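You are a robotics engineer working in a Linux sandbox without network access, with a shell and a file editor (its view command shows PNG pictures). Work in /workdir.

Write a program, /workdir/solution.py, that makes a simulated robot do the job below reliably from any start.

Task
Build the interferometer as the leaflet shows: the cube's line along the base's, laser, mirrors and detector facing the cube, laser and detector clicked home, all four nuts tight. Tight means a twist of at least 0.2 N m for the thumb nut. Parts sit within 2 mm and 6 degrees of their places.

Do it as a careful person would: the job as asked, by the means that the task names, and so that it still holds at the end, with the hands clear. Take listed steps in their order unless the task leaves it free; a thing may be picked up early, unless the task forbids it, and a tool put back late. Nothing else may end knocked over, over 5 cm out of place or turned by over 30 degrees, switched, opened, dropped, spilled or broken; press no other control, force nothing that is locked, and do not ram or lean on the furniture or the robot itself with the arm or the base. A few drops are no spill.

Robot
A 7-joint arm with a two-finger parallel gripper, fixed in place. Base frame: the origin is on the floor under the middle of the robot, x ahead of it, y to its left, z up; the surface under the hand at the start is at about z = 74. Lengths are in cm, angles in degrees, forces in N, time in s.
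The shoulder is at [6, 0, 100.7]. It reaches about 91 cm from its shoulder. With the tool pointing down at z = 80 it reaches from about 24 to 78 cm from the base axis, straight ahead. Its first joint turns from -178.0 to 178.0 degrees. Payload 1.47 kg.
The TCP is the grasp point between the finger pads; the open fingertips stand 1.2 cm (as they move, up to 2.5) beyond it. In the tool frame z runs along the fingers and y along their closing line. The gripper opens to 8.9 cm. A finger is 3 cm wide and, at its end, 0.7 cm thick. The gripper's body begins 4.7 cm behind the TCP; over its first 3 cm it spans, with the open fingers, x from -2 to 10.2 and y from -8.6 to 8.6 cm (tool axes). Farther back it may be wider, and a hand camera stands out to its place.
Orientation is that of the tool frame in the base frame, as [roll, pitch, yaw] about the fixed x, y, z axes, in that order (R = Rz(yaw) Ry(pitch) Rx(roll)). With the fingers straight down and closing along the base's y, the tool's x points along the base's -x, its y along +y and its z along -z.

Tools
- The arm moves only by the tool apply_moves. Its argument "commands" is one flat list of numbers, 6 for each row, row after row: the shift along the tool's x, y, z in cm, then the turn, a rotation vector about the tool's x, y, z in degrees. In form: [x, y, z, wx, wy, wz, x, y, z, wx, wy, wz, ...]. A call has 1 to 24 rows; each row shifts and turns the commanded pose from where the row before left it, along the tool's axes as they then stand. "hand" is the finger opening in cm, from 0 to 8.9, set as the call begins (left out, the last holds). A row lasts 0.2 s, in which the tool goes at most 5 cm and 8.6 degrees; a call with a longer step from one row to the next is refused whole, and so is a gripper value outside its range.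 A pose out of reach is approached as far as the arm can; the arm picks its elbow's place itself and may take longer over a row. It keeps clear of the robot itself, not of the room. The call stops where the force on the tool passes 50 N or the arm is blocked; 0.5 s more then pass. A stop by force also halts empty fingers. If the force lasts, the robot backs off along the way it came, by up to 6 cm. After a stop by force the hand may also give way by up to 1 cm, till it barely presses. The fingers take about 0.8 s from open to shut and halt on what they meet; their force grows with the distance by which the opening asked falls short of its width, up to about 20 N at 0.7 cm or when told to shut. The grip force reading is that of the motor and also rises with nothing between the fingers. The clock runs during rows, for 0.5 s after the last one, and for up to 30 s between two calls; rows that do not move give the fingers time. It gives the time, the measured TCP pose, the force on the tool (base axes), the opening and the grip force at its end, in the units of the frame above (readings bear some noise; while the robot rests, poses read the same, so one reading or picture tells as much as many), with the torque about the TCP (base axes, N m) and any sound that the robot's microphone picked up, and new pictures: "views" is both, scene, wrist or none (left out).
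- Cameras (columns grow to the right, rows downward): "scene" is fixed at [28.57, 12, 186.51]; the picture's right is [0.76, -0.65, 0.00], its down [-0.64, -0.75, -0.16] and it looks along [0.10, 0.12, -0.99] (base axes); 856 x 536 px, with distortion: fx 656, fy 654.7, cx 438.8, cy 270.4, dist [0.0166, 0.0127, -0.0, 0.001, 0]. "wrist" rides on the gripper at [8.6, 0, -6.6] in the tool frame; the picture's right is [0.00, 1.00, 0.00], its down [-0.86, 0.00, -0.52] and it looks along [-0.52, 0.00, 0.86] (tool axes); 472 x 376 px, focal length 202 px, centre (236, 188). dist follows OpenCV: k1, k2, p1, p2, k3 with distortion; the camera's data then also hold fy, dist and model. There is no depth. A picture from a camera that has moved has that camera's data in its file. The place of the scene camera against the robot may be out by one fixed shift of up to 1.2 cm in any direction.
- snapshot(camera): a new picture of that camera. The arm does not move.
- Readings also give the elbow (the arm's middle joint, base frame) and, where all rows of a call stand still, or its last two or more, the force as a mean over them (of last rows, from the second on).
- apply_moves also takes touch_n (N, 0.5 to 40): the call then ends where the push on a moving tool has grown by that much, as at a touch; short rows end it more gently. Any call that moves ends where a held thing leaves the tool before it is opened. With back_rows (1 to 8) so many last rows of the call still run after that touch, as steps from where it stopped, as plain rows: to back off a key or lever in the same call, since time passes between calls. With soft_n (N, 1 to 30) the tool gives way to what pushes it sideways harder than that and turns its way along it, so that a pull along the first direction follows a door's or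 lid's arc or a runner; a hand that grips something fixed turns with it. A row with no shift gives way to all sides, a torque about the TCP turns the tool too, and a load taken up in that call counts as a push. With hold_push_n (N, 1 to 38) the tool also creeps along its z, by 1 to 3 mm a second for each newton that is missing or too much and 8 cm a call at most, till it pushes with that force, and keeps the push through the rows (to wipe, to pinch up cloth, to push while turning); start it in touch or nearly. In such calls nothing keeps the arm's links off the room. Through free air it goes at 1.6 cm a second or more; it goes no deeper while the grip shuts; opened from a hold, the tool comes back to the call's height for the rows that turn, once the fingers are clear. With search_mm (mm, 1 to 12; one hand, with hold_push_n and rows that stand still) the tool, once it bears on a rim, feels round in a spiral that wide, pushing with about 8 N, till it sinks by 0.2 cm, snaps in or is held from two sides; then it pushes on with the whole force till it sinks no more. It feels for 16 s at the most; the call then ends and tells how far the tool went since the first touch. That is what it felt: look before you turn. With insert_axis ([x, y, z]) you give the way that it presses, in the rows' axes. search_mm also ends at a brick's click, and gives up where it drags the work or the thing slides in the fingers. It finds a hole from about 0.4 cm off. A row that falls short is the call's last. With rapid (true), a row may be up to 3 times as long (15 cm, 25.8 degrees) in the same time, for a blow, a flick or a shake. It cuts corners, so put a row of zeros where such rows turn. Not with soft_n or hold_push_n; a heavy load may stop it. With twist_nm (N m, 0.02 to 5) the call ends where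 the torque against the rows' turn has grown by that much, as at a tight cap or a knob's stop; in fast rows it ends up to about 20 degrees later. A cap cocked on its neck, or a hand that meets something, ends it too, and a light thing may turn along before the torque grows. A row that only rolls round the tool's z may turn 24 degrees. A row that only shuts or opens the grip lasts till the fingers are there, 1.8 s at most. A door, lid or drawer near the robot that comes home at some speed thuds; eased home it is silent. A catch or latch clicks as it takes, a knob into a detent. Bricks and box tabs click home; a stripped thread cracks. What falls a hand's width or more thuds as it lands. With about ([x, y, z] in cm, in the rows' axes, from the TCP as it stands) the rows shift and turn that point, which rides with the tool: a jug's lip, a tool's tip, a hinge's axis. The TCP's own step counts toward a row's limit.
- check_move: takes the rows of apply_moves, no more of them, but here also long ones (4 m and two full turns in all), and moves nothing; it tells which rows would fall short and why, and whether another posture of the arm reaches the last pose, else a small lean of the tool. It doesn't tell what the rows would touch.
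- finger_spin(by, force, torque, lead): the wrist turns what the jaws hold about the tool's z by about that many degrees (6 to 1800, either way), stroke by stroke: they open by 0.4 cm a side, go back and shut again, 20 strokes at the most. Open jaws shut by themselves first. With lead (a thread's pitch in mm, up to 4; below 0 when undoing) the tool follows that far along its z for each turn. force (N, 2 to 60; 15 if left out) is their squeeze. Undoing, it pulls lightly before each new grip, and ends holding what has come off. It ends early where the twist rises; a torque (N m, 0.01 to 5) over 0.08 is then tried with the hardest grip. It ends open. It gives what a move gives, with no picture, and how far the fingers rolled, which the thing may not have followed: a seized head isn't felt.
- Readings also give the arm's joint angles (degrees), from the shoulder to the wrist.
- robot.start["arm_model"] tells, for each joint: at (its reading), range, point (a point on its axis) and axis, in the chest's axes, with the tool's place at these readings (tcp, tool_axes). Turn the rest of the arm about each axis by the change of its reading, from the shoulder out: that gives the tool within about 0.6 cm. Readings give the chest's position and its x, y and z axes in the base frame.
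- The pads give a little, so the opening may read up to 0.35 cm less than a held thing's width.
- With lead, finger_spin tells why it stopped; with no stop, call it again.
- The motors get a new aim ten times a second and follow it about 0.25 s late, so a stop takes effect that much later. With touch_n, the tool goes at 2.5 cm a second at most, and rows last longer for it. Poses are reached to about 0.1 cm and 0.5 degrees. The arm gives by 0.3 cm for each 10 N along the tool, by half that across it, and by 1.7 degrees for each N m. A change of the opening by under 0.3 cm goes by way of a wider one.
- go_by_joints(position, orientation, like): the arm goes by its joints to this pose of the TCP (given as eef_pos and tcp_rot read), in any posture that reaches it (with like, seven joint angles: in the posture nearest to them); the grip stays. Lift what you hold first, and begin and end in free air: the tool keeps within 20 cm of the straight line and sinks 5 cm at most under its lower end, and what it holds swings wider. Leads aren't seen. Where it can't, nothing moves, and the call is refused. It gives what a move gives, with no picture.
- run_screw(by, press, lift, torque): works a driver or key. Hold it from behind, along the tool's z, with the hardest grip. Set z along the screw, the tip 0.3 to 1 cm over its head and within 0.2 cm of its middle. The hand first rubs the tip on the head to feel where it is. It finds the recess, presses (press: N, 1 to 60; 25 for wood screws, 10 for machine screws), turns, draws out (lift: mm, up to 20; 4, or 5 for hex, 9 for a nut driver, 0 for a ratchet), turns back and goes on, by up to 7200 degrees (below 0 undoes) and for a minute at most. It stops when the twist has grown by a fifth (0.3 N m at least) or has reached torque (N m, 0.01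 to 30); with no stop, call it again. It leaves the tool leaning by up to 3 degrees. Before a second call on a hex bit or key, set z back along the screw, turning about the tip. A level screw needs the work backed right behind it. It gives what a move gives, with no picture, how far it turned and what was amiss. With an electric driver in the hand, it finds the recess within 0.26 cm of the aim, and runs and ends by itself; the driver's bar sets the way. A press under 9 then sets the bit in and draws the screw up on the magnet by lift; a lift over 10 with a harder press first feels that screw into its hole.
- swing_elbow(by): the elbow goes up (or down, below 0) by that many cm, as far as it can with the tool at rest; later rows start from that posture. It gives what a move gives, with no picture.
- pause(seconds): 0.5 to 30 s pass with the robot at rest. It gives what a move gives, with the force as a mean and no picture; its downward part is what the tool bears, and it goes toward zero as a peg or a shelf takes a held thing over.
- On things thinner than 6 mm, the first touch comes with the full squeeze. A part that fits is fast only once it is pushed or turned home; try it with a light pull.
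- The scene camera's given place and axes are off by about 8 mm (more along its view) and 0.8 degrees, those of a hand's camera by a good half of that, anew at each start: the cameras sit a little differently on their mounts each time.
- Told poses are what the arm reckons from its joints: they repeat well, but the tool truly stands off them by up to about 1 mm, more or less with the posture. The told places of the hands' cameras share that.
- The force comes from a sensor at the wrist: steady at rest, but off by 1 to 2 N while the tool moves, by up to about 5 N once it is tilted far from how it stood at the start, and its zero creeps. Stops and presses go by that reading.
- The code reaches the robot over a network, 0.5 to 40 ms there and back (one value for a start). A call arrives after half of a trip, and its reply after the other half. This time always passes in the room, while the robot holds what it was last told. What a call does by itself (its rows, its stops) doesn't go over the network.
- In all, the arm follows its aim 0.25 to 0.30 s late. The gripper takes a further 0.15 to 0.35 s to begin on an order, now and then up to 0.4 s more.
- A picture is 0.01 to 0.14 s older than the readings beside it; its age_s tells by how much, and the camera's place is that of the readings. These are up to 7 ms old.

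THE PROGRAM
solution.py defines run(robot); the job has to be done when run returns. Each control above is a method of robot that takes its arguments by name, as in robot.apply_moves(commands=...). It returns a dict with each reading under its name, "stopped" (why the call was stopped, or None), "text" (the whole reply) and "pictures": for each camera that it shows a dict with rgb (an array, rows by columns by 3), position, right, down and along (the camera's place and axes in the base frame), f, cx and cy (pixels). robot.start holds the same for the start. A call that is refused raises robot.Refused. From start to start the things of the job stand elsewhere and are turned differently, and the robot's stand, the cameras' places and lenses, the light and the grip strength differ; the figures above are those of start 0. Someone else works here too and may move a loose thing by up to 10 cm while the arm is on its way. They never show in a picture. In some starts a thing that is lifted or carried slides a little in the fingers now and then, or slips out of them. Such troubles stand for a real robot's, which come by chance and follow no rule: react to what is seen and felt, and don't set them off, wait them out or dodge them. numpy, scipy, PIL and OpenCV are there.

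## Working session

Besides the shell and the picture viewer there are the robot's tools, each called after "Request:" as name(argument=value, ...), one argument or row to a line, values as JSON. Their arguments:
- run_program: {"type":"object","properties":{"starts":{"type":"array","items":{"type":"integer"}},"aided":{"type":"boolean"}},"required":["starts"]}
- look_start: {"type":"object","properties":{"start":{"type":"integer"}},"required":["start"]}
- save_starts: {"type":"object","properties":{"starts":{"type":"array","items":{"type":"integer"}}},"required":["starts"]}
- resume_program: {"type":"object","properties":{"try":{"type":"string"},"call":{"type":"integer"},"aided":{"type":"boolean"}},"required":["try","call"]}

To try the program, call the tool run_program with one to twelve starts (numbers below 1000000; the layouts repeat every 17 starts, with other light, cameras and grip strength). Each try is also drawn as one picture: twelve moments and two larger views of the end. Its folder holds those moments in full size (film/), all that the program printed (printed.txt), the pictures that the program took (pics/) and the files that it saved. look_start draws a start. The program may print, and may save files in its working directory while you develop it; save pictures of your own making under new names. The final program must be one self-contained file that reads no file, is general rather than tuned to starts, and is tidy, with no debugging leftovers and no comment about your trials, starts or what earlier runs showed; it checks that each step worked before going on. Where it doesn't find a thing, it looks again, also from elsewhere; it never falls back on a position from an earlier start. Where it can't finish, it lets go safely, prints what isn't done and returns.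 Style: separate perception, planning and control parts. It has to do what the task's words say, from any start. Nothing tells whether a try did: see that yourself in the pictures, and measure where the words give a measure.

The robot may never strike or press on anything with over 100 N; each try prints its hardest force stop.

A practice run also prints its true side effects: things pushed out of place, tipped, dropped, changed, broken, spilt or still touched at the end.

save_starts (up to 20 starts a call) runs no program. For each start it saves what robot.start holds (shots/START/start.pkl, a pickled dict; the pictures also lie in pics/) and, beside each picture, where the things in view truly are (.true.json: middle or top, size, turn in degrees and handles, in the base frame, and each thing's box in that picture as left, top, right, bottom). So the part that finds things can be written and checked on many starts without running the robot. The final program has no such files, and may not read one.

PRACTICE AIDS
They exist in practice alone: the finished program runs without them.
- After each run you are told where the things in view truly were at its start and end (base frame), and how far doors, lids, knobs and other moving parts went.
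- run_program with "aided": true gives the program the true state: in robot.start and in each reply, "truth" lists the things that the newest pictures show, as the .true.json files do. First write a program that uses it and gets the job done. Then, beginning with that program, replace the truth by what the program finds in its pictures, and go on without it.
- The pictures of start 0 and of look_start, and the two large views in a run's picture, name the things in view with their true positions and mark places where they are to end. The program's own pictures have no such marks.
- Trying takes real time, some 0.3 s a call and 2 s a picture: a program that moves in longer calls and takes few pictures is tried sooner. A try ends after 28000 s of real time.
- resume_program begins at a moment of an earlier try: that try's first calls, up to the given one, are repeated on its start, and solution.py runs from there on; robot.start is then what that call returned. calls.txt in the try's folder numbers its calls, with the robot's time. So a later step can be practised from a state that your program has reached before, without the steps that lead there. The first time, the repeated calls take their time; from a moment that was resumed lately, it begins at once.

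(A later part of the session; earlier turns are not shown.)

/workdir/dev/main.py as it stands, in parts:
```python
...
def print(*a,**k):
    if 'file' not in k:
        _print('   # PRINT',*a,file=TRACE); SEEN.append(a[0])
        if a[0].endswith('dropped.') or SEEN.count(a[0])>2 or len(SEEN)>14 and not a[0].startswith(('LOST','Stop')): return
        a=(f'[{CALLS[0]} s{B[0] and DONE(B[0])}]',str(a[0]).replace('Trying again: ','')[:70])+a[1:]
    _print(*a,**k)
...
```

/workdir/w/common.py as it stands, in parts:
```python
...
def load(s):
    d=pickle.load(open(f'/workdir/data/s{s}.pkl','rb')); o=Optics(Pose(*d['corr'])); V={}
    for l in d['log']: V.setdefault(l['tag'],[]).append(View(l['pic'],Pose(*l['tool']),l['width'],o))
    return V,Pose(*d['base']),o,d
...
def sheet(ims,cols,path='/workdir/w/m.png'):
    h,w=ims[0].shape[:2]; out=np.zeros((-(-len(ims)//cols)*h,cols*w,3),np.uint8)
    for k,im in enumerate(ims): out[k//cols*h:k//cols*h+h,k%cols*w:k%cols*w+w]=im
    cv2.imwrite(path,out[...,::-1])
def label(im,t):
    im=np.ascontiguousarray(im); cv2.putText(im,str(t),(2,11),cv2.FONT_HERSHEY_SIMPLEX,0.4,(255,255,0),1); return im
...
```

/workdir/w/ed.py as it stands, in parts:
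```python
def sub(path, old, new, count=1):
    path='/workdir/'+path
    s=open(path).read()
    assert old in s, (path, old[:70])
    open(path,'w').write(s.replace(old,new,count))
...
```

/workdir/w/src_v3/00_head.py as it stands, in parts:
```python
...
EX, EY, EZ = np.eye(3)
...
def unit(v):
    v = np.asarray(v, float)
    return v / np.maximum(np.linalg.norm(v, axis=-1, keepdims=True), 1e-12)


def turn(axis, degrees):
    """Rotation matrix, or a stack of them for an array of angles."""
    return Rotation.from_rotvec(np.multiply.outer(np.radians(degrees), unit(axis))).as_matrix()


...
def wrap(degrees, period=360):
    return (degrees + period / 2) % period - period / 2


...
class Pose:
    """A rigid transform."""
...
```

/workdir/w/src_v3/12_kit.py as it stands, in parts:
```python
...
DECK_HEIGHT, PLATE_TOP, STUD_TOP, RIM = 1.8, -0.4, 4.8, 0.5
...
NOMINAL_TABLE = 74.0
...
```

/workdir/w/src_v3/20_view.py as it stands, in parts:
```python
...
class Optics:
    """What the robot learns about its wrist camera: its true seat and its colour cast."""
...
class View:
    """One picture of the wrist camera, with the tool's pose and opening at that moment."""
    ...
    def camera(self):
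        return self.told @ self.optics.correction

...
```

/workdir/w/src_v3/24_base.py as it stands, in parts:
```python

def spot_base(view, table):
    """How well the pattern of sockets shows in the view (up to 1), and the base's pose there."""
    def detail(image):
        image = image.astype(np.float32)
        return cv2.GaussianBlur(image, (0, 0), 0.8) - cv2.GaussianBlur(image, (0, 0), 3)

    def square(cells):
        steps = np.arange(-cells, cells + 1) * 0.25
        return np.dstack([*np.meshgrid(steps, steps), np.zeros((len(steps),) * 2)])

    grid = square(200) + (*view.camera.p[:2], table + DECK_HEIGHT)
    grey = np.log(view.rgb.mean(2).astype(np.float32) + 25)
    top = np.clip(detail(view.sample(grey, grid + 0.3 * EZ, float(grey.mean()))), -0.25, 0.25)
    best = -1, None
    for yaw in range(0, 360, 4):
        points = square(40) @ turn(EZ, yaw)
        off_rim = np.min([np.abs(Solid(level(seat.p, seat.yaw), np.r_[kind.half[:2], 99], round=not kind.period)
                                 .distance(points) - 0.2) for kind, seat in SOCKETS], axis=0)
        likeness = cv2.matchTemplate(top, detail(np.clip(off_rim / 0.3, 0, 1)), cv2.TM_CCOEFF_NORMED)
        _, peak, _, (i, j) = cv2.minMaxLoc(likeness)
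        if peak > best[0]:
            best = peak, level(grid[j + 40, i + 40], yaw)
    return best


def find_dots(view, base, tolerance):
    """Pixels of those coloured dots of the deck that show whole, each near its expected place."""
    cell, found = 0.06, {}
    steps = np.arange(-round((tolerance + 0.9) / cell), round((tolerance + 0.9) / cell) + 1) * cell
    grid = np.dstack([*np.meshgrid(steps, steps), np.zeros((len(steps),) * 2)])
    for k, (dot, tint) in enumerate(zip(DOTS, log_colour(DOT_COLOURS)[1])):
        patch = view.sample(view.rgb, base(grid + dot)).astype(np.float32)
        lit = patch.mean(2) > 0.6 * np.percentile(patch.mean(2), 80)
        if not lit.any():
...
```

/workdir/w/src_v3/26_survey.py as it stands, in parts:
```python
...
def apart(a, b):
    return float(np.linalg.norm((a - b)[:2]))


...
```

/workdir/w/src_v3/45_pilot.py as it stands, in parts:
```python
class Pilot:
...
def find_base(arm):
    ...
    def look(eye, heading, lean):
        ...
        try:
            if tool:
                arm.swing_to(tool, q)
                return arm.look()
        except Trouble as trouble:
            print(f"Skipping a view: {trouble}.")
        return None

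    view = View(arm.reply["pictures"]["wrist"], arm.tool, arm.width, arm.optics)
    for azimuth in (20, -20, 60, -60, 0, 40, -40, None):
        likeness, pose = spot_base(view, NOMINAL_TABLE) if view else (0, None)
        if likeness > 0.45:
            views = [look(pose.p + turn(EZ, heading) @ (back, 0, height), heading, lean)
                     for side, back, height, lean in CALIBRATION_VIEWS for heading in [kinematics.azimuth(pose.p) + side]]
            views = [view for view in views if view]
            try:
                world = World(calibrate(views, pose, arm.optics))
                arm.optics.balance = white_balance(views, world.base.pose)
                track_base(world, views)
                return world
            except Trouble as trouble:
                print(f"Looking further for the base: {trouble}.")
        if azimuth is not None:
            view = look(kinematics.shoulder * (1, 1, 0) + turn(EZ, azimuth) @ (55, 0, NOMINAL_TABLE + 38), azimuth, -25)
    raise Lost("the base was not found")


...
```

```bash
cd /workdir && cat src/30_kin.py src/32_clear.py src/34_grasp.py
```

```text
# ======================================================================================
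# Planning
# ======================================================================================

class Kinematics:
    """Forward and inverse kinematics from the robot's own description of its joints."""

    LIMIT_MARGIN = 4.0

    def __init__(self, start):
        model = start["arm_model"]
        self.at = np.array(model["at"], float)
        self.low, self.high = np.array(model["range"], float).T
        chest = np.array(start["chest position"], float)
        self.points = np.array(model["point"], float) + chest
        self.axes = unit(model["axis"])
        self.cross = np.array([np.cross(np.eye(3), a) for a in self.axes])
        self.tool = Pose(np.array(model["tcp"]) + chest,
                         Rotation.from_matrix(np.array(model["tool_axes"]).T).as_matrix())
        self.shoulder = self.points[0]

    def forward(self, q):
        """The tool's pose, and each joint's point and axis."""
        a = np.radians(q - self.at)[:, None, None]
        turns = np.eye(3) + np.sin(a) * self.cross + (1 - np.cos(a)) * self.cross @ self.cross
        R, t = np.eye(3), np.zeros(3)
        points, axes = np.empty((7, 3)), np.empty((7, 3))
        for j in range(7):
            points[j], axes[j] = R @ self.points[j] + t, R @ self.axes[j]
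            R = R @ turns[j]
            t = points[j] - R @ self.points[j]
        return Pose(t, R) @ self.tool, points, axes

    def descend(self, pose, q):
        """Joint angles near q that reach the pose, or None."""
        q = np.array(q, float)
        ease = np.array([1, 1, 0.35, 1, 1, 1, 1])
        last = np.inf
        for step in range(60):
            tool, points, axes = self.forward(q)
            error = np.r_[pose.p - tool.p, 30 * Rotation.from_matrix(pose.R @ tool.R.T).as_rotvec()]
            size = np.linalg.norm(error)
            if size < 0.02:
                return q
            if step > 8 and size > 0.97 * last:
                return None
            last = size
            J = np.vstack([np.cross(axes, tool.p - points).T, 30 * axes.T]) * ease
            move = np.degrees(ease * (J.T @ np.linalg.solve(J @ J.T + np.eye(6), error)))
            q = np.clip(q + move * min(1, 25 / np.abs(move).max()),
                        self.low + self.LIMIT_MARGIN, self.high - self.LIMIT_MARGIN)
        return None

    def posture(self, pose, roll_room=6.0):
        """Elbow-up joint angles for the pose, with room left for the wrist to roll; else None."""
        wrist = pose.p - 15 * pose.R[:, 2] - self.shoulder
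        if np.linalg.norm(wrist) > 78:
            return None
        azimuth = bearing(wrist)
        seed = np.array([azimuth, 20, 0, 90, 0, 70, 0.0])
        flange = self.forward(seed)[0].R
        rolled = flange.T @ swing(pose.R[:, 2], flange[:, 2]) @ pose.R
        seed[6] = np.clip(bearing(rolled[:, 0]), -160, 160)
        q = self.descend(pose, seed)
        if q is None or abs(q[6]) > self.high[6] - roll_room or abs(q[2]) > 30 or self.stretched(q):
            return None
        return q

    @staticmethod
    def stretched(q):
        """Whether the elbow is too straight for the arm to follow small moves."""
        return q[3] < 30 + min(abs(q[4]), 30) / 2

    def handier(self, point):
        """The level direction in which a point comes into easier reach."""
        return unit((self.shoulder - point) * (1, 1, 0)) * np.sign(apart(point, self.shoulder) - 50)

    def camera_at(self, eye, R):
        """A tool pose with these axes that has the camera as near the point as the arm reaches, and its joint angles."""
        for shift in range(0, 24, 2):
            tool = Pose(eye + shift * self.handier(eye) - R @ CAMERA_SEAT, R)
            q = self.posture(tool)
            if q is not None:
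                return tool, q
        return None, None

    def azimuth(self, point):
        return bearing(np.asarray(point) - self.shoulder)


def box_gaps(p, R, half, q, S, size):
    """Gaps between pairs of boxes along their best separating axis; below 0 where they overlap."""
    T, t = np.einsum("nji,njk->nik", R, S), np.einsum("nji,nj->ni", R, q - p)
    A, i, j = np.abs(T), [1, 2, 0], [2, 0, 1]
    own = np.abs(t) - half - np.einsum("nij,nj->ni", A, size)
    other = np.abs(np.einsum("nij,ni->nj", T, t)) - size - np.einsum("nij,ni->nj", A, half)
    crossed = (np.abs(t[:, j, None] * T[:, i] - t[:, i, None] * T[:, j]) - half[:, i, None] * A[:, j]
               - half[:, j, None] * A[:, i] - size[:, None, i] * A[:, :, j] - size[:, None, j] * A[:, :, i])
    crossed = np.where(A < 0.995, crossed / np.sqrt(np.maximum(1 - T ** 2, 0.009)), -np.inf)
    return np.maximum(np.maximum(own, other).max(1), crossed.max((1, 2)))


class Boxes:
    """Solids, stacked for quick tests of clearance."""

    FAR = 3.0

    def __init__(self, solids):
        self.p, self.R = np.array([s.pose.p for s in solids]), np.array([s.pose.R for s in solids])
        self.half, self.round = np.array([s.half for s in solids]), np.array([s.round for s in solids])
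        self.top = self.p[:, 2] + (np.abs(self.R[:, 2]) * self.half).sum(1)

    def gaps(self, moving, pose=Pose()):
        """For each solid, its gap to the nearest of the moving ones at that pose (FAR at most)."""
        p, R = pose(moving.p), pose.R @ moving.R
        apart = np.abs(np.einsum("mnj,njk->mnk", p[:, None] - self.p, self.R)) - self.half
        a, b = np.nonzero(apart.max(2) < np.linalg.norm(moving.half, axis=1)[:, None] + self.FAR)
        gaps = box_gaps(p[a], R[a], moving.half[a], self.p[b], self.R[b], self.half[b])
        close = self.round[b] & (gaps < 1)
        if close.any():     # a cylinder is what turned boxes have in common
            m, n = a[close], b[close]
            x, y, _ = np.einsum("nji,nj->in", self.R[n], R[m, :, 1])
            for extra in (0, 30, 60):
                turned = self.R[n] @ turn(EZ, np.degrees(np.arctan2(y, x)) + extra)
                gaps[close] = np.maximum(gaps[close], box_gaps(p[m], R[m], moving.half[m], self.p[n], turned, self.half[n]))
        least = np.full(len(self.p), self.FAR)
        np.minimum.at(least, b, gaps)
        return least

    def clearance(self, moving, pose=Pose()):
        return float(self.gaps(moving, pose).min())


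@cache
def hand_boxes(width, shut=None):
    return Boxes(hand_solids(width, shut) + [CAMERA_POD])


def bench_solid(world, blanket=0.0):
    return block((-200, -200, world.table - 50), (200, 200, world.table + blanket))


def obstacles(world, without=None, blanket=0.0):
    """The bench top and all things on it."""
    return Boxes([bench_solid(world, blanket)] + world.bumps
                 + [solid for thing in world.things if thing is not without for solid in thing.solids])


@dataclass
class Grasp:
    """The tool's pose in the thing's frame, the width between the pads, and the opening to come with."""
    tool: Pose
    width: float
    opening: float
    merit: float

    @property
    def hand(self):
        """All that the hand sweeps as it closes."""
        return hand_boxes(round(self.opening, 2), round(self.width, 2))

    @property
    def ajar(self):
        """The same, stopping just short of the thing."""
        return hand_boxes(round(self.opening, 2), round(self.width + 0.2, 2))


def closing_axes(handle):
    """The nearly level lines along which the fingers can close on a solid, with its width along each."""
    axes = handle.pose.R.T
    if not handle.round:
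        lines = list(zip(axes, 2 * handle.half))
    elif abs(axes[2, 2]) > 0.7:
        lines = [(spoke, 2 * handle.half[0]) for spoke in turn(axes[2], np.arange(0, 180, 15)) @ axes[0]]
    else:
        lines = [(unit(np.cross(axes[2], EZ)), 2 * handle.half[0]), (axes[2], 2 * handle.half[2])]
    return [(sense * axis, width) for axis, width in lines for sense in (1, -1) if abs(axis[2]) < 0.6 and width < 6]


def grasps(thing, leans):
    """All sensible grasps of a thing as it lies, with the tool at these leans from upright; the best first."""
    pad = np.array([(x, 0, -z) for x in midpoints(2.8, 0.14) for z in np.arange(0.12, 3.4, 0.14)])
    found = []
    for handle in [thing.solids[k] for k in thing.kind.handles]:
        for closing, width in closing_axes(handle):
            down = unit(closing * closing[2] - EZ)
            side = np.cross(closing, down)
            local = np.abs(down @ handle.pose.R)
            depth = local[2] * handle.half[2] + (math.hypot(*local[:2]) * handle.half[0] if handle.round
                                                 else local[:2] @ handle.half[:2])
            on_face = thing.kind.half[0] < 0.9 and thing.kind.period and abs(closing @ thing.pose.R[:, 0]) > 0.9
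            least = -0.25 if thing.kind is NUT and thing.pose.tilt < 30 else 0
            lifts = [lift for lift in (-0.2, 0.02, 0.17, 0.3, 0.42, 0.55, 0.85, 1.15, 1.45, 1.8, 2.2) if least < lift < 2 * depth - 0.4]
            for lean in leans:
                R = turn(closing, -lean) @ np.c_[side, closing, down]
                sine = math.sin(math.radians(lean))
                ways = np.array(list(itertools.product(lifts, np.arange(-5, 6) * 0.4 if lean else np.arange(-2, 3) * 0.5)))
                tips = handle.pose.p + np.outer(depth - ways[:, 0] - 1.5 * abs(sine), down) + np.outer(ways[:, 1], side)
                touched = tips[:, None] + pad @ R.T
                inside = handle.distance(touched) < 0
                if handle.round and abs(closing @ handle.pose.R[:, 2]) < 0.5:
                    inside &= np.linalg.norm(handle.pose.local(touched)[..., :2], axis=-1) < 0.45
                for tip, (lift, _), points, mask in zip(tips, ways, touched, inside):
                    if mask.sum() >= 15:
                        off_centre = abs((points[mask].mean(0) - handle.pose.p) @ side)
                        bite = 2 * depth - lift - 1.5 * abs(sine)
                        merit = (2 * math.sqrt(min(mask.sum() * 0.02, 3.0) / 3.0) - off_centre * (2.5 if handle.round else 1.2)
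                                 - (0.2 if lean else 0.7) * abs((tip - handle.pose.p) @ side) - 0.4 * abs(bite - thing.kind.bite)
                                 - abs(lean) / 40 - 0.9 * on_face - 1.5 * abs(closing[2]))
                        tool = thing.pose.inv() @ Pose(tip - R[:, 2] * finger_reach(width), R)
                        found += [Grasp(tool, width, width + 1.0, merit), Grasp(tool, width, width + 0.5, merit - 0.6)]
    return sorted(found, key=lambda grasp: -grasp.merit)


def twins(kind, pose):
    """The poses in which a kind looks the same as in this one, the same way up."""
    return [pose @ level((0, 0, 0), yaw) for yaw in np.arange(0, 360, kind.period or 15)]


def nearest_twin(kind, pose, like):
    return min(twins(kind, pose), key=lambda twin: twin.gap(like)[1])


@dataclass
class Transfer:
    """One pick and place: into the thing's seat if final, else onto a free spot of the bench."""
    thing: Thing
    grasp: Grasp
    origin: Pose
    goal: Pose
    final: bool = False
    seen: Pose = None           # where the camera saw the thing, in the tool's frame, once the fingers had closed

    def slip(self, change):
        """Notes that the thing has moved in the fingers; the change is in the tool's frame."""
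        self.grasp, self.seen = replace(self.grasp, tool=self.grasp.tool @ change.inv()), change @ self.seen

    @property
    def in_place(self):
        """Whether the thing is one that fastens, and already stands on the way into its seat."""
        return (self.final and self.thing.kind in (NUT, LASER, DETECTOR) and apart(self.origin.p, self.goal.p) < 0.35
                and self.origin.gap(self.goal)[1] < 8 and (self.thing.kind is NUT or self.origin.p[2] < self.goal.p[2] + 0.35))


class Planner:
    """Chooses viewpoints, routes and grasps that the arm reaches and that touch nothing else."""

    APPROACH, LIFT = 4.0, 2.5
    UPRIGHT_LEANS = (0, -12, 12, -24, 24, -34)
    TIPPING_LEANS = (-55, -62, -69, 30, 36)

    def __init__(self, kinematics, world):
        self.kinematics, self.world = kinematics, world
        self.mishaps = []           # poses of the tool at which something went wrong

    def distrust(self, tool):
        return sum(distance < 1.5 and angle < 10 for distance, angle in map(tool.gap, self.mishaps))

    def posture(self, tool, around, roll_room=6.0):
        """Joint angles for the tool's pose that keep the wrist and the forearm off the things, or None."""
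        q = self.kinematics.posture(tool, roll_room)
        return q if q is not None and around.clearance(self.links(q)) > 0.5 else None

    def links(self, q):
        tool, joints, _ = self.kinematics.forward(q)
        return Boxes([Solid(Pose(joints[4] + share * (joints[3] - joints[4]), tool.R), np.full(3, 4.8))
                      for share in (0, 0.25, 0.5, 0.75)])

    def room(self, grasp, pose, around):
        """Gaps between each obstacle and the hand, as it comes to hold a thing at the pose."""
        tool = pose @ grasp.tool
        gaps = around.gaps(grasp.hand, tool)
        if gaps.min() > 0.1:
            for way in (-tool.R[:, 2] * self.APPROACH / 2, -tool.R[:, 2] * self.APPROACH, EZ * self.APPROACH):
                gaps = np.minimum(gaps, around.gaps(grasp.hand, tool.shifted(way)))
        return gaps

    def approach(self, thing):
        """From how far the fingers come at a thing; less on the base, whose far side is hard to reach."""
        return self.APPROACH * (0.6 if self.world.on_base(thing.pose.p) else 1)

    def reaches(self, tool, around, back, rise):
        return (all(self.posture(tool.shifted(way), around) is not None for way in (0, -tool.R[:, 2] * back, EZ * rise))
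                and self.above(tool.shifted(-tool.R[:, 2] * back), 13, None, around)[0] is not None)

    def choose_goal(self, grasp, goals, around, rise=3.0):
        """The first of the goals at which this grasp can let go."""
        for goal in goals:
            if self.room(grasp, goal, around).min() > 0.15 and self.reaches(goal @ grasp.tool, around, self.APPROACH / 2, rise):
                return goal
        return None

    def best_transfer(self, thing, leans, goals_for, around=None, rise=3.0, any_will_do=False):
        """The best grasp that also suits one of its goals; goals_for(grasp) lists those."""
        around, bench = around or obstacles(self.world, thing), Boxes([bench_solid(self.world)])
        beside = around.top > min(solid.corners[:, 2].min() for solid in thing.solids) + 0.25
        own = Boxes(thing.solids)
        best, best_score, reached, failures = None, -np.inf, {}, {}
        for grasp in grasps(thing, leans):
            if grasp.merit + 1.5 <= best_score or (best and any_will_do):
                break
            tool, way = thing.pose @ grasp.tool, (*grasp.tool.R.round(2).ravel(), *(grasp.tool.p / 8).round())
            if not reached.get(way, True) or failures.get(way, 0) > 300:
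                continue
            gaps = self.room(grasp, thing.pose, around)
            score = grasp.merit + 3 * gaps[beside].min(initial=0.5) - self.distrust(tool)
            if gaps.min() <= 0.1 or score <= best_score or own.clearance(grasp.ajar, tool) <= 0.03:
                continue
            if way not in reached:
                reached[way] = self.reaches(tool, around, self.approach(thing), self.LIFT)
            goals = goals_for(grasp) if reached[way] else []
            if goals and bench.clearance(grasp.hand, goals[0] @ grasp.tool) <= 0.15:
                continue
            goal = self.choose_goal(grasp, goals, around, rise)
            if not goal:
                failures[way] = failures.get(way, 0) + (len(goals) or np.inf)
                continue
            fall = goal.p[2] - self.world.table - thing.kind.rest_height(goal.R)
            score -= self.distrust(goal @ grasp.tool) + (0 if self.world.on_base(goal.p) else fall)
            if score > best_score:
                best, best_score = Transfer(thing, grasp, thing.pose, goal), score
        return best

    def easiest_first(self, grasp, goals):
        """The goals in the order of how little they roll the wrist and how little the tool leans inward."""
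        def strain(goal):
            tool = goal @ grasp.tool
            outward = unit((tool.p - self.kinematics.shoulder) * (1, 1, 0))
            return 3 * self.distrust(tool) - (tool.R[:, 0] + tool.R[:, 2] / 2) @ outward
        return sorted(goals, key=strain)

    def free_spots(self, thing, radius, count=6):
        """Open places of the bench within easy reach, the best first."""
        world = self.world
        spots = bench_grid(world, 1.5).reshape(-1, 3)
        free = np.min([world.inset(spots) - 1] + [np.linalg.norm(spots - p, axis=1) - 10 for p in world.taken], axis=0)
        for other in world.things:
            for solid in other.solids[:4] if other is not thing else ():
                free = np.minimum(free, solid.distance(spots + 0.3 * EZ) - 4 * (other.kind is LEAFLET))
            if other.kind is WALL and other is not thing:
                free[np.all(np.abs(other.pose.local(spots)[:, :2]) < (9.6, 7.9), axis=1)] = 0
        reach = np.linalg.norm((spots - self.kinematics.shoulder)[:, :2], axis=1)
        cost = (0.03 * np.linalg.norm(spots - thing.pose.p, axis=1) - 0.5 * np.minimum(free - radius, 8)
                + 0.2 * np.maximum(np.abs(reach - 48) - 10, 0) + 1000 * (free < radius + 1.5))
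        chosen = []
        while len(chosen) < count and cost.min() < 500:
            chosen.append(spots[cost.argmin()])
            cost[np.linalg.norm(spots - chosen[-1], axis=1) < 6] = 1000
        return chosen

    def bench_poses(self, thing, R):
        """Poses with the side up that R has up, at each free spot in turn, in steps of yaw."""
        radius = 12.5 if thing.kind is WALL else 15 if thing.kind is LID else 2
        return [[Pose(spot + thing.kind.rest_height(R) * EZ, spin @ R) for spin in turn(EZ, np.arange(0, 360, 20))]
                for spot in self.free_spots(thing, radius)]

    def tipping(self, thing, **options):
        """A transfer that tips a lying or upside-down thing by a quarter turn towards standing."""
        kind, bench, known = thing.kind, Boxes([bench_solid(self.world)]), {}

        def goals_for(grasp):
            tool = thing.pose @ grasp.tool
            axis = tool.R[:, 1] * -np.sign(np.cross(-EZ, tool.R[:, 2]) @ tool.R[:, 1])
            R = settle(kind, Pose(R=turn(axis, 90) @ thing.pose.R)).R
            if kind.uprightness(R) < kind.uprightness(thing.pose.R) + 0.4:
                return []
            key = R.round(1).tobytes()
            if key not in known:
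                known[key] = self.bench_poses(thing, R)
            goals = [goal for poses in known[key] for goal in self.easiest_first(grasp, poses)[:6]]
            if goals and (kind is NUT or kind.rest_height(R) < 0.7):    # the fingers meet the bench before so flat a thing
                fall = max(0.25 - bench.clearance(grasp.hand, goals[0] @ grasp.tool), 0)
                return [goal.raised(fall) for goal in goals] if fall < 1.6 else []
            return goals

        return self.best_transfer(thing, self.TIPPING_LEANS, goals_for, **options)

    def shifting(self, thing, places):
        """A transfer that puts a thing, as it lies, in one of the places."""
        return self.best_transfer(thing, self.UPRIGHT_LEANS + (34, -45), lambda grasp: [
            goal for poses in places for goal in self.easiest_first(grasp, poses)[:6]])

    def parking(self, transfer):
        """Where to set the held thing down again as it lay; its old place if no other will do."""
        thing, grasp = transfer.thing, transfer.grasp
        places = self.bench_poses(thing, settle(thing.kind, transfer.origin).R)
        goals = [goal for poses in places for goal in self.easiest_first(grasp, poses)[:6]]
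        return self.choose_goal(grasp, goals, obstacles(self.world, thing)) or transfer.origin

    def seating(self, thing, seat, **options):
        """A transfer of a standing thing into its seat."""
        goals = twins(thing.kind, self.world.base.pose @ seat)
        if apart(thing.pose.p, goals[0].p) < 0.35:
            goals = [goal for goal in goals if goal.gap(thing.pose)[1] < 8] or goals

        def goals_for(grasp):
            on_axis = np.linalg.norm(grasp.tool.p[:2]) < 0.02 and grasp.tool.tilt > 179
            return self.easiest_first(grasp, goals) if on_axis or thing.kind is not NUT else []

        transfer = self.best_transfer(thing, (0,) if thing.kind is NUT else self.UPRIGHT_LEANS, goals_for,
                                      rise=HOVER_HEIGHTS[thing.kind], **options)
        return transfer and replace(transfer, final=True)

    def advancing(self, thing, seat, **options):
        """A transfer that seats a standing thing, or tips up one that lies."""
        if thing.pose.tilt < 8:
            return self.seating(thing, seat, **options)
        return self.tipping(thing, **options) if thing.pose.tilt > 40 else None

    def handy_places(self, thing, seat):
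        """Poses on the bench from which a thing could be taken further."""
        around, origin, places = obstacles(self.world, thing), thing.pose, []
        for poses in self.bench_poses(thing, settle(thing.kind, origin).R):
            places.append([])
            for pose in poses[::2]:
                thing.pose = pose
                if self.advancing(thing, seat, around=around, any_will_do=True):
                    places[-1].append(pose)
            if sum(map(len, places)) >= 10:
                break
        thing.pose = origin
        return places

    def next_transfer(self, thing, seat):
        """The next transfer that brings a thing nearer its seat; if it is hemmed in, one that clears a neighbour."""
        transfer = self.advancing(thing, seat) or self.shifting(thing, self.handy_places(thing, seat))
        if transfer:
            return transfer
        loose = [other for other in self.world.things if other is not thing and other.kind in (*SMALL_KINDS, WALL, LID)
                 and (not other.built_in or other.kind is WALL and thing.kind in SMALL_KINDS and thing.kind is not NUT)]
        gap = {other: min(solid.distance(point) for solid in other.solids
                          for point in (thing.pose.p, self.world.base.pose(seat.p))) for other in loose}
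        for other in sorted((other for other in loose if gap[other] < 6), key=gap.get):
            transfer = self.shifting(other, self.bench_poses(other, settle(other.kind, other.pose).R))
            if transfer:
                return transfer
        raise Trouble(f"no way to take hold of the {thing.kind.name}")

    def blanketed(self, without=None):
        """The obstacles, under a blanket that covers small things wherever they may be."""
        return obstacles(self.world, without, BLANKET)

    def viewpoints(self, point, count, distance=5.5, first=0):
        """Tool poses round a point from which the camera sees it well, as different as can be."""
        around, hand = self.blanketed(), hand_boxes(WIDE_OPEN)
        screens = [solid for thing in self.world.things for solid in thing.solids
                   if thing.kind is not LID and solid.distance(point) > 0.6]
        azimuth, options = self.kinematics.azimuth(point), []
        for heading in range(-150, 151, 25):
            for extra, lean in sorted(itertools.product((0, 1, 2.5, 5, 9), (0, 12, 25, 38)), key=lambda x: x[0] + x[1] / 6):
                R = turn(turn(EZ, azimuth) @ EY, -lean) @ hand_down(azimuth + heading)
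                tool = Pose(point - R[:, 2] * (distance + extra), R)
                if around.clearance(hand, tool) > 1.0 and self.posture(tool, around) is not None:
                    eye = tool(CAMERA_SEAT)
                    hidden = np.mean([any(solid.entry(eye, unit(point + z * EZ - eye)[None])[0] < np.linalg.norm(point - eye)
                                          for solid in screens) for z in (-0.7, 0, 0.7)])
                    options.append((tool, unit(eye - point), heading, extra / 20 + 1.2 * hidden + self.distrust(tool)))
                    break
        chosen = []
        while options and len(chosen) < count:
            chosen.append(min(options, key=lambda option: option[3] + (
                -min(np.linalg.norm(option[1] - other[1]) for other in chosen) if chosen else abs(option[2] - first) / 300)))
            options = [option for option in options if option is not chosen[-1]]
        if not chosen:
            raise Trouble("no place to look from")
        return [option[0] for option in sorted(chosen, key=lambda option: option[2])]

    def above(self, tool, height, q, around):
        """The pose raised to a height over the bench (slantwise if that is out of reach), with its joint angles."""
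        rise = max(self.world.table + height - tool.p[2], 0)
        for slant in (0, 0.35, 0.8):
            pose = tool.shifted(rise * (EZ + slant * self.kinematics.handier(tool.p)))
            joints = self.posture(pose, around) if q is None else self.kinematics.descend(pose, q)
            if joints is not None and (not self.kinematics.stretched(joints) or rise == 0 or slant == 0.8):
                return pose, joints
        return None, None

    def route(self, start, q, goal, leaving, moving, without=None):
        """A clear way: the pose to rise to, the joint angles to swing through, and the pose to sink from.

        moving are the hand and its load on the way, leaving all that they sweep as the fingers are set for it.
        """
        around, covered = obstacles(self.world, without), self.blanketed(without)
        for height in (0, 8, 10, 12, 14, 17, 21, 26, 32):
            (risen, first), (sunk, last) = self.above(start, height, q, around), self.above(goal, height, None, around)
            if risen and sunk and covered.clearance(leaving, risen) > 0.5:
                path = np.linspace(first, last, 2 + int(np.abs(last - first).max() / 3))
                if all(covered.clearance(moving, self.kinematics.forward(joints)[0]) > 0.9
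                       and around.clearance(self.links(joints)) > 0.4 for joints in path):
                    return risen, path, sunk
        raise Trouble("no clear way for the arm")
```

```bash
cd /workdir && cat w/mk.sh && cat > w/a1.py <<'E'
import json,glob
from PIL import Image
ims=[]
for f in sorted(glob.glob('runs/020_start127/pics/*_wrist.png')):
    d=json.load(open(f.replace('.png','.json'))); rgb=np.array(Image.open(f).convert('RGB'))
    if not ims: print(d)
    pic=dict(rgb=rgb,position=d['position'],right=d['right'],down=d['down'],along=d['along'],f=d['f'],cx=d['cx'],cy=d['cy'])
    v=View(pic,Pose(),8.8,Optics()); l,p=spot_base(v,74); print(f,round(l,3),p.p,p.yaw,rgb.mean()); ims.append(label(rgb.copy(),f[-13:]))
sheet(ims,4)
E
w/mk.sh w/a1.py
```

```text
#!/bin/bash
export OMP_NUM_THREADS=1 OPENBLAS_NUM_THREADS=1; cd /workdir; cat src/*.py w/common.py $1 > w/t_$$.py; shift; python3 w/t_$$.py "$@"; rm w/t_$$.py
{'position': [37.66, 27.01, 106.7], 'right': [0.0028, 1.0, -0.0022], 'down': [0.8573, -0.0013, 0.5149], 'along': [0.5149, -0.0034, -0.8573], 'f': 202.4, 'cx': 236.0, 'cy': 188.0, 'age_s': 0.095}
runs/020_start127/pics/000_wrist.png 0.432 [47.16 -8.99 75.8 ] -91.99999999999999 108.0058713487198
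runs/020_start127/pics/002_wrist.png 0.269 [46.2  -8.66 75.8 ] -87.99999999999999 104.98560336278399
runs/020_start127/pics/005_wrist.png 0.422 [ 46.51 -10.04  75.8 ] -87.99999999999999 110.07517242156509
runs/020_start127/pics/008_wrist.png 0.29 [68.23 29.63 75.8 ] 68.00000000000001 120.80222232239451
runs/020_start127/pics/011_wrist.png 0.373 [ 45.51 -10.8   75.8 ] -87.99999999999999 111.92501352326
runs/020_start127/pics/013_wrist.png 0.339 [46.48 -9.53 75.8 ] -87.99999999999999 112.85922474155548
runs/020_start127/pics/016_wrist.png 0.209 [85.4  17.91 75.8 ] -131.99999999999997 114.37314242997957
runs/020_start127/pics/019_wrist.png 0.221 [ 46.14 -10.51  75.8 ] -87.99999999999999 110.30106721060224
```

View /workdir/w/m.png

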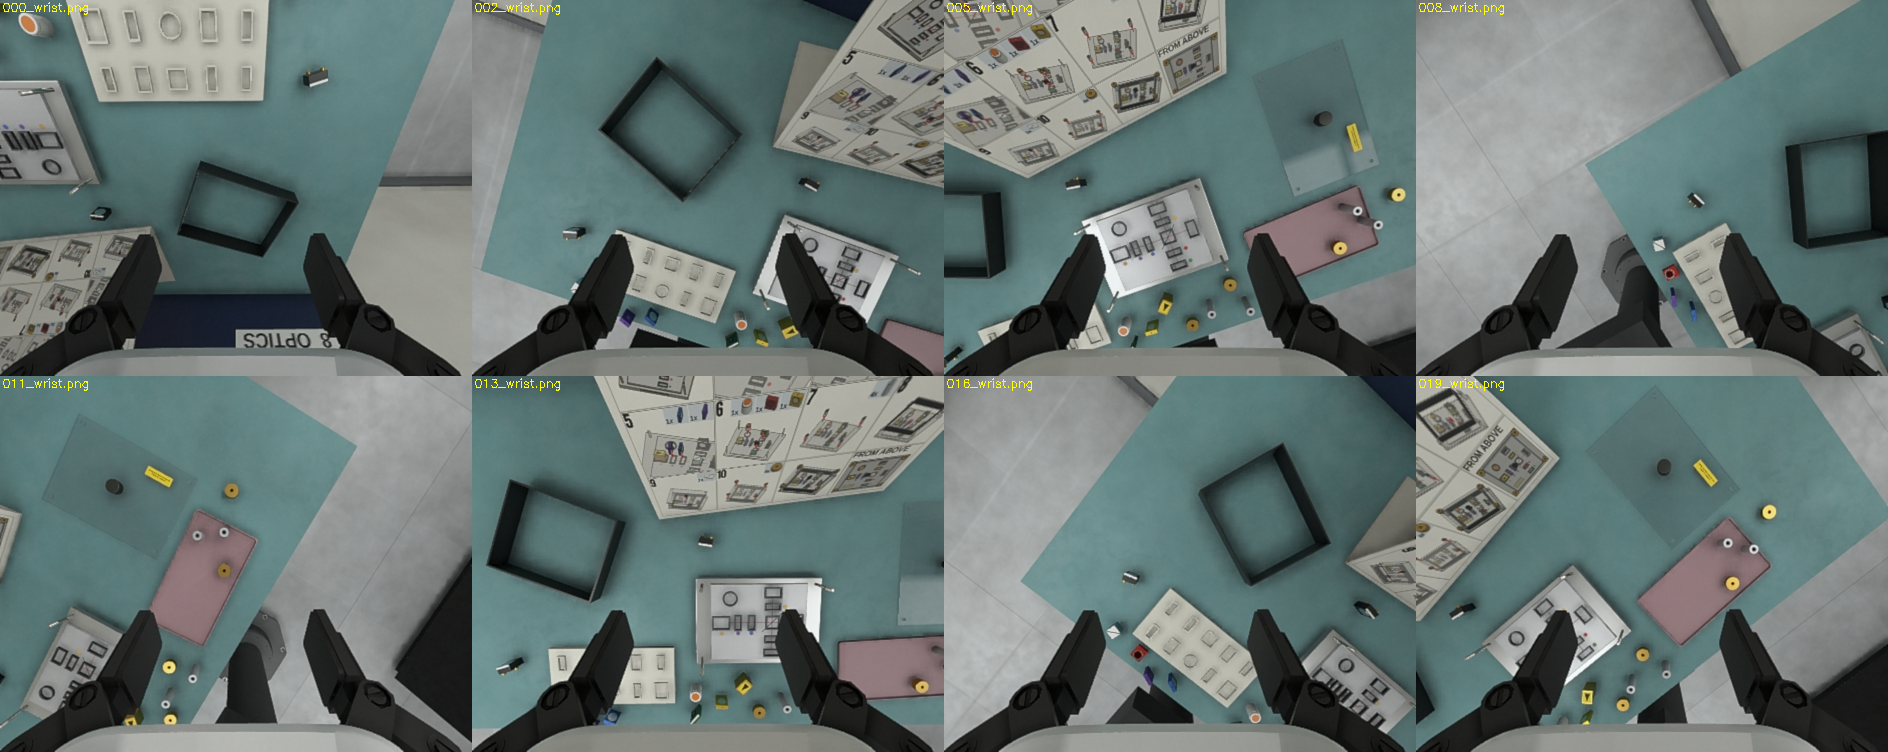

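```bash
cd /workdir && cat > w/a1.py <<'E'
import json,glob
from PIL import Image
def vw(f):
    d=json.load(open(f.replace('.png','.json'))); rgb=np.array(Image.open(f).convert('RGB'))
    return View(dict(d,rgb=rgb),Pose(),8.8,Optics())
for f in sorted(glob.glob('runs/020_start127/pics/*_wrist.png')):
    v=vw(f); print(f[-13:],[(round(l,2),p.p[:2].round().tolist(),round(p.yaw)) for t in (72,73,74,75,76) for l,p in [spot_base(v,t)]])
for r in sorted(glob.glob('runs/0[12][089]_start*')):
    try: st=pickle.load(open(r+'/log.pkl','rb'))['states'][0]
    except Exception: continue
    b=st['things'][0]; bp=Pose(b[1],b[2]); out=[]
    for f in sorted(glob.glob(r+'/pics/*_wrist.png'))[:3]:
        v=vw(f)
        if v.camera.p[2]<100: break
        l,p=spot_base(v,74); out.append(f"{l:.2f}{'+' if apart(p.p,bp.p)<3 and abs(wrap(p.yaw-bp.yaw))<8 else '-'}")
    print(r,bp.p,round(bp.yaw),st['corr'][0],out)
E
w/mk.sh w/a1.py
```

```text
000_wrist.png [(0.48, [48.0, -11.0], -88), (0.48, [48.0, -10.0], -88), (0.43, [47.0, -9.0], -92), (0.36, [47.0, -8.0], -92), (0.27, [67.0, 24.0], -112)]
002_wrist.png [(0.3, [46.0, -10.0], -88), (0.29, [46.0, -9.0], -88), (0.27, [46.0, -9.0], -88), (0.31, [98.0, 34.0], -108), (0.21, [54.0, -10.0], 0)]
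005_wrist.png [(0.58, [46.0, -10.0], -88), (0.53, [46.0, -10.0], -88), (0.42, [47.0, -10.0], -88), (0.26, [47.0, -10.0], -88), (0.22, [63.0, 13.0], -20)]
008_wrist.png [(0.27, [68.0, 24.0], 68), (0.28, [67.0, 25.0], 68), (0.29, [68.0, 30.0], 68), (0.29, [67.0, 30.0], 68), (0.28, [64.0, 26.0], -112)]
011_wrist.png [(0.44, [46.0, -9.0], -88), (0.44, [46.0, -10.0], -88), (0.37, [46.0, -11.0], -88), (0.26, [45.0, -12.0], -88), (0.21, [26.0, -66.0], -88)]
013_wrist.png [(0.45, [46.0, -10.0], -88), (0.41, [46.0, -10.0], -88), (0.34, [46.0, -10.0], -88), (0.24, [61.0, 34.0], 160), (0.24, [64.0, 35.0], -112)]
016_wrist.png [(0.22, [36.0, 52.0], 180), (0.21, [28.0, 52.0], 180), (0.21, [85.0, 18.0], -132), (0.21, [88.0, 22.0], 48), (0.22, [86.0, 22.0], 44)]
019_wrist.png [(0.3, [46.0, -9.0], -88), (0.29, [46.0, -10.0], -88), (0.22, [46.0, -11.0], -88), (0.19, [47.0, -34.0], -176), (0.19, [68.0, -32.0], -84)]
runs/018_start34 [50.51 29.35 75.73] -45 [ 0.22 -0.    0.36] ['0.62+']
runs/018_start35 [54.11 32.79 75.74] -45 [-0.01 -0.05  0.17] ['0.72+']
runs/018_start36 [40.01 40.06 75.78] -44 [-0.22 -0.47 -0.01] ['0.73+']
runs/018_start39 [47.   32.77 75.82] -45 [-0.02  0.5   0.18] ['0.68+']
runs/018_start42 [ 46.46 -10.04  75.77] -90 [ 0.1  -0.61  0.64] ['0.68+']
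runs/018_start43 [50.53 22.33 75.79] -45 [-0.24 -0.76 -0.63] ['0.67+']
runs/018_start44 [43.51 36.4  75.81] -45 [-0.1   0.05  0.04] ['0.64+']
runs/018_start45 [54.1  32.88 75.74] -45 [0.55 0.25 0.66] ['0.73+']
runs/018_start46 [46.99 32.95 75.73] -45 [0.46 0.42 0.11] ['0.76+']
runs/018_start47 [43.53 29.41 75.76] -45 [0.25 0.48 0.41] ['0.71+']
runs/018_start48 [39.94 32.93 75.77] -45 [ 0.2   0.19 -0.35] ['0.65+']
runs/018_start57 [56.55 -0.06 75.75] -90 [ 0.13 -0.2   0.26] ['0.64+']
runs/019_start100 [39.99 32.86 75.8 ] -45 [ 0.57  0.03 -0.45] ['0.69+']
runs/019_start101 [47.04 32.86 75.79] -45 [0.35 0.39 0.17] ['0.21-', '0.59+']
runs/019_start103 [54.03 32.94 75.76] -45 [ 0.02  0.06 -0.46] ['0.68+']
runs/019_start105 [ 46.46 -10.05  75.77] -90 [-0.04 -0.18 -0.28] ['0.71+']
runs/019_start107 [47.06 32.84 75.74] -45 [-0.13  0.13  0.67] ['0.64+']
runs/019_start109 [54.08 39.96 75.78] -45 [0.54 0.19 0.38] ['0.71+']
runs/019_start112 [43.48 36.45 75.78] -45 [-0.05  0.43  0.86] ['0.73+']
runs/019_start113 [54.07 32.86 75.82] -46 [-0.16  0.02  0.98] ['0.26-', '0.68+']
runs/019_start115 [43.44 29.34 75.73] -45 [-0.54 -0.52 -0.48] ['0.60+']
runs/019_start116 [39.98 32.89 75.77] -45 [-0.23  0.14  0.87] ['0.67+']
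runs/020_start119 [50.55 29.33 75.78] -45 [ 0.1  -0.43 -0.25] ['0.23-', '0.63+']
runs/020_start120 [54.02 32.97 75.76] -46 [-0.17  0.39 -0.44] ['0.43+', '0.64+']
runs/020_start121 [39.96 39.9  75.78] -45 [-0.16  0.48  0.41] ['0.21-', '0.59+']
runs/020_start122 [ 46.49 -10.1   75.77] -90 [ 0.27  0.42 -0.31] ['0.59+']
runs/020_start123 [61.53  0.   75.77] -90 [-0.05  0.3  -0.26] ['0.35+', '0.58+']
runs/020_start125 [56.51 -0.02 75.79] -89 [-0.35  0.59  0.01] ['0.57+']
runs/020_start128 [50.57 22.22 75.73] -45 [-0.2  -0.07  0.68] ['0.20-', '0.62+']
runs/020_start131 [46.97 32.87 75.76] -45 [ 0.19  0.09 -1.82] ['0.50+']
runs/020_start135 [47.03 32.88 75.8 ] -45 [-0.28  0.03 -0.01] ['0.67+']
```

```bash
cd /workdir
cat w/ed.py; cat w/tr.sh; PYTHONPATH=w python3 - <<'E'
from ed import *
sub('src/45_pilot.py','''    view = View(arm.reply["pictures"]["wrist"], arm.tool, arm.width, arm.optics)
    for azimuth in (20, -20, 60, -60, 0, 40, -40, None):
        likeness, pose = spot_base(view, NOMINAL_TABLE) if view else (0, None)
        if likeness > 0.45:
''','''    def from_above(point):
        return look(np.r_[point[:2], NOMINAL_TABLE + 38], kinematics.azimuth(point), -25)

    view = View(arm.reply["pictures"]["wrist"], arm.tool, arm.width, arm.optics)
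    for azimuth in (20, -20, 60, -60, 0, 40, -40, None):
        likeness, pose = guess_base(view) if view else (0, None)
        if 0.3 < likeness < 0.5:
            view = from_above(pose.p + 6 * unit((kinematics.shoulder - pose.p) * (1, 1, 0)))
            likeness, pose = guess_base(view) if view else (0, None)
        if likeness > 0.4:
''')
sub('src/45_pilot.py','''            view = look(kinematics.shoulder * (1, 1, 0) + turn(EZ, azimuth) @ (55, 0, NOMINAL_TABLE + 38), azimuth, -25)
''','''            view = from_above(kinematics.shoulder + 55 * turn(EZ, azimuth) @ EX)
''')
sub('src/24_base.py','''def find_dots(view''','''def guess_base(view):
    """The same for the best of several seats of the camera along its line of sight; that seat is kept."""
    options = []
    for ahead in (0, -1.2, 1.2, -2.4, 2.4):
        view.optics.correction = Pose(ahead * EZ)
        options.append((*spot_base(view), view.optics.correction))
    likeness, pose, view.optics.correction = max(options, key=lambda option: option[0])
    return likeness, pose


def find_dots(view''')
sub('src/24_base.py','def spot_base(view, table):','def spot_base(view):')
sub('src/24_base.py','(*view.camera.p[:2], table + DECK_HEIGHT)','(*view.camera.p[:2], NOMINAL_TABLE + DECK_HEIGHT)')
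E
cat > w/a1.py <<'E'
import json,glob
from PIL import Image
def vw(f):
    d=json.load(open(f.replace('.png','.json'))); rgb=np.array(Image.open(f).convert('RGB'))
    return View(dict(d,rgb=rgb),Pose(),8.8,Optics())
for f in sorted(glob.glob('runs/020_start127/pics/*_wrist.png'))+[sorted(glob.glob(f'runs/020_start{s}/pics/*_wrist.png'))[0] for s in (131,120,123,119,121,128)]:
    v=vw(f); t=time.time(); l,p=guess_base(v); print(f[-28:],round(l,2),p.p,round(p.yaw),v.optics.correction.p,round(time.time()-t,1))
E
w/mk.sh w/a1.py; grep -n "PRINT\|!\|==== step" runs/020_start128/trace.txt | cut -c1-200 | head -30
```

```text
def sub(path, old, new, count=1):
    path='/workdir/'+path
    s=open(path).read()
    assert old in s, (path, old[:70])
    open(path,'w').write(s.replace(old,new,count))
def cut(path, a, b, new):
    """replace from marker a up to (not including) marker b (None = end)"""
    path='/workdir/'+path
    s=open(path).read(); i=s.index(a); j=s.index(b,i) if b else len(s)
    open(path,'w').write(s[:i]+new+s[j:])
#!/bin/bash
# w/tr.sh run from to [width] : trace between call numbers, without swings and looks
awk -v a=$2 -v b=$3 '/^[0-9]+ /{n=$1} n>=a&&n<=b' /workdir/runs/$1/trace.txt | grep -v 'swing_to.*J4 [0-9]* $\|look<look_from\|move<travel.*J4 [0-9]* $\|set_hand<travel' | sed "s/stopped in row \([0-9]*\): the force on the tool changed.*/TOUCH\1/; s/, 'insert_axis': \[[^]]*\]//; s/; the commanded pose is now the measured one/ ANCHOR/; s/-0\.0\([],]\)/0\1/g; s/ 0\.0\([],]\)/ 0\1/g; s/, /,/g" | cut -c1-${4:-230}
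_start127/pics/000_wrist.png 0.49 [ 46.92 -11.48  75.8 ] -88 [-0.  -0.  -2.4] 3.0
_start127/pics/002_wrist.png 0.3 [46.07 -9.61 75.8 ] -88 [-0.  -0.  -1.2] 3.1
_start127/pics/005_wrist.png 0.55 [46.14 -9.83 75.8 ] -88 [-0.  -0.  -1.2] 3.1
_start127/pics/008_wrist.png 0.3 [66.91 30.02 75.8 ] 68 [0.  0.  1.2] 2.8
_start127/pics/011_wrist.png 0.46 [46.08 -9.91 75.8 ] -88 [-0.  -0.  -1.2] 2.8
_start127/pics/013_wrist.png 0.44 [46.11 -9.77 75.8 ] -88 [-0.  -0.  -1.2] 2.8
_start127/pics/016_wrist.png 0.22 [27.6  52.58 75.8 ] 180 [-0.  -0.  -2.4] 2.8
_start127/pics/019_wrist.png 0.3 [46.24 -9.84 75.8 ] -88 [-0.  -0.  -1.2] 2.7
_start131/pics/000_wrist.png 0.78 [46.55 32.89 75.8 ] -44 [-0.  -0.  -2.4] 2.8
_start120/pics/000_wrist.png 0.52 [51.99 33.39 75.8 ] -44 [0.  0.  1.2] 3.1
_start123/pics/000_wrist.png 0.38 [60.9  0.4 75.8] -92 [-0.  -0.  -1.2] 3.0
_start119/pics/000_wrist.png 0.25 [40.2  64.17 75.8 ] -140 [0.  0.  2.4] 2.9
_start121/pics/000_wrist.png 0.22 [ 5.6  23.53 75.8 ] 0 [-0.  -0.  -1.2] 3.0
_start128/pics/000_wrist.png 0.21 [41.48 73.13 75.8 ] -52 [0.  0.  1.2] 2.9
67:   # ==== step 0 cube t 70 real 197
92:   # !drop cube [-6.  1.  8.]
95:   # PRINT Trying again: dropped.
102:   # ==== step 0 cube t 132 real 254
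189:   # PRINT The cube is not where it was thought to be; looking over the bench again.
294:   # PRINT The cube is not where it was thought to be; looking over the bench again.
415:   # PRINT The cube is not where it was thought to be; looking over the bench again.
470:   # PRINT LOST the cube was not found
```

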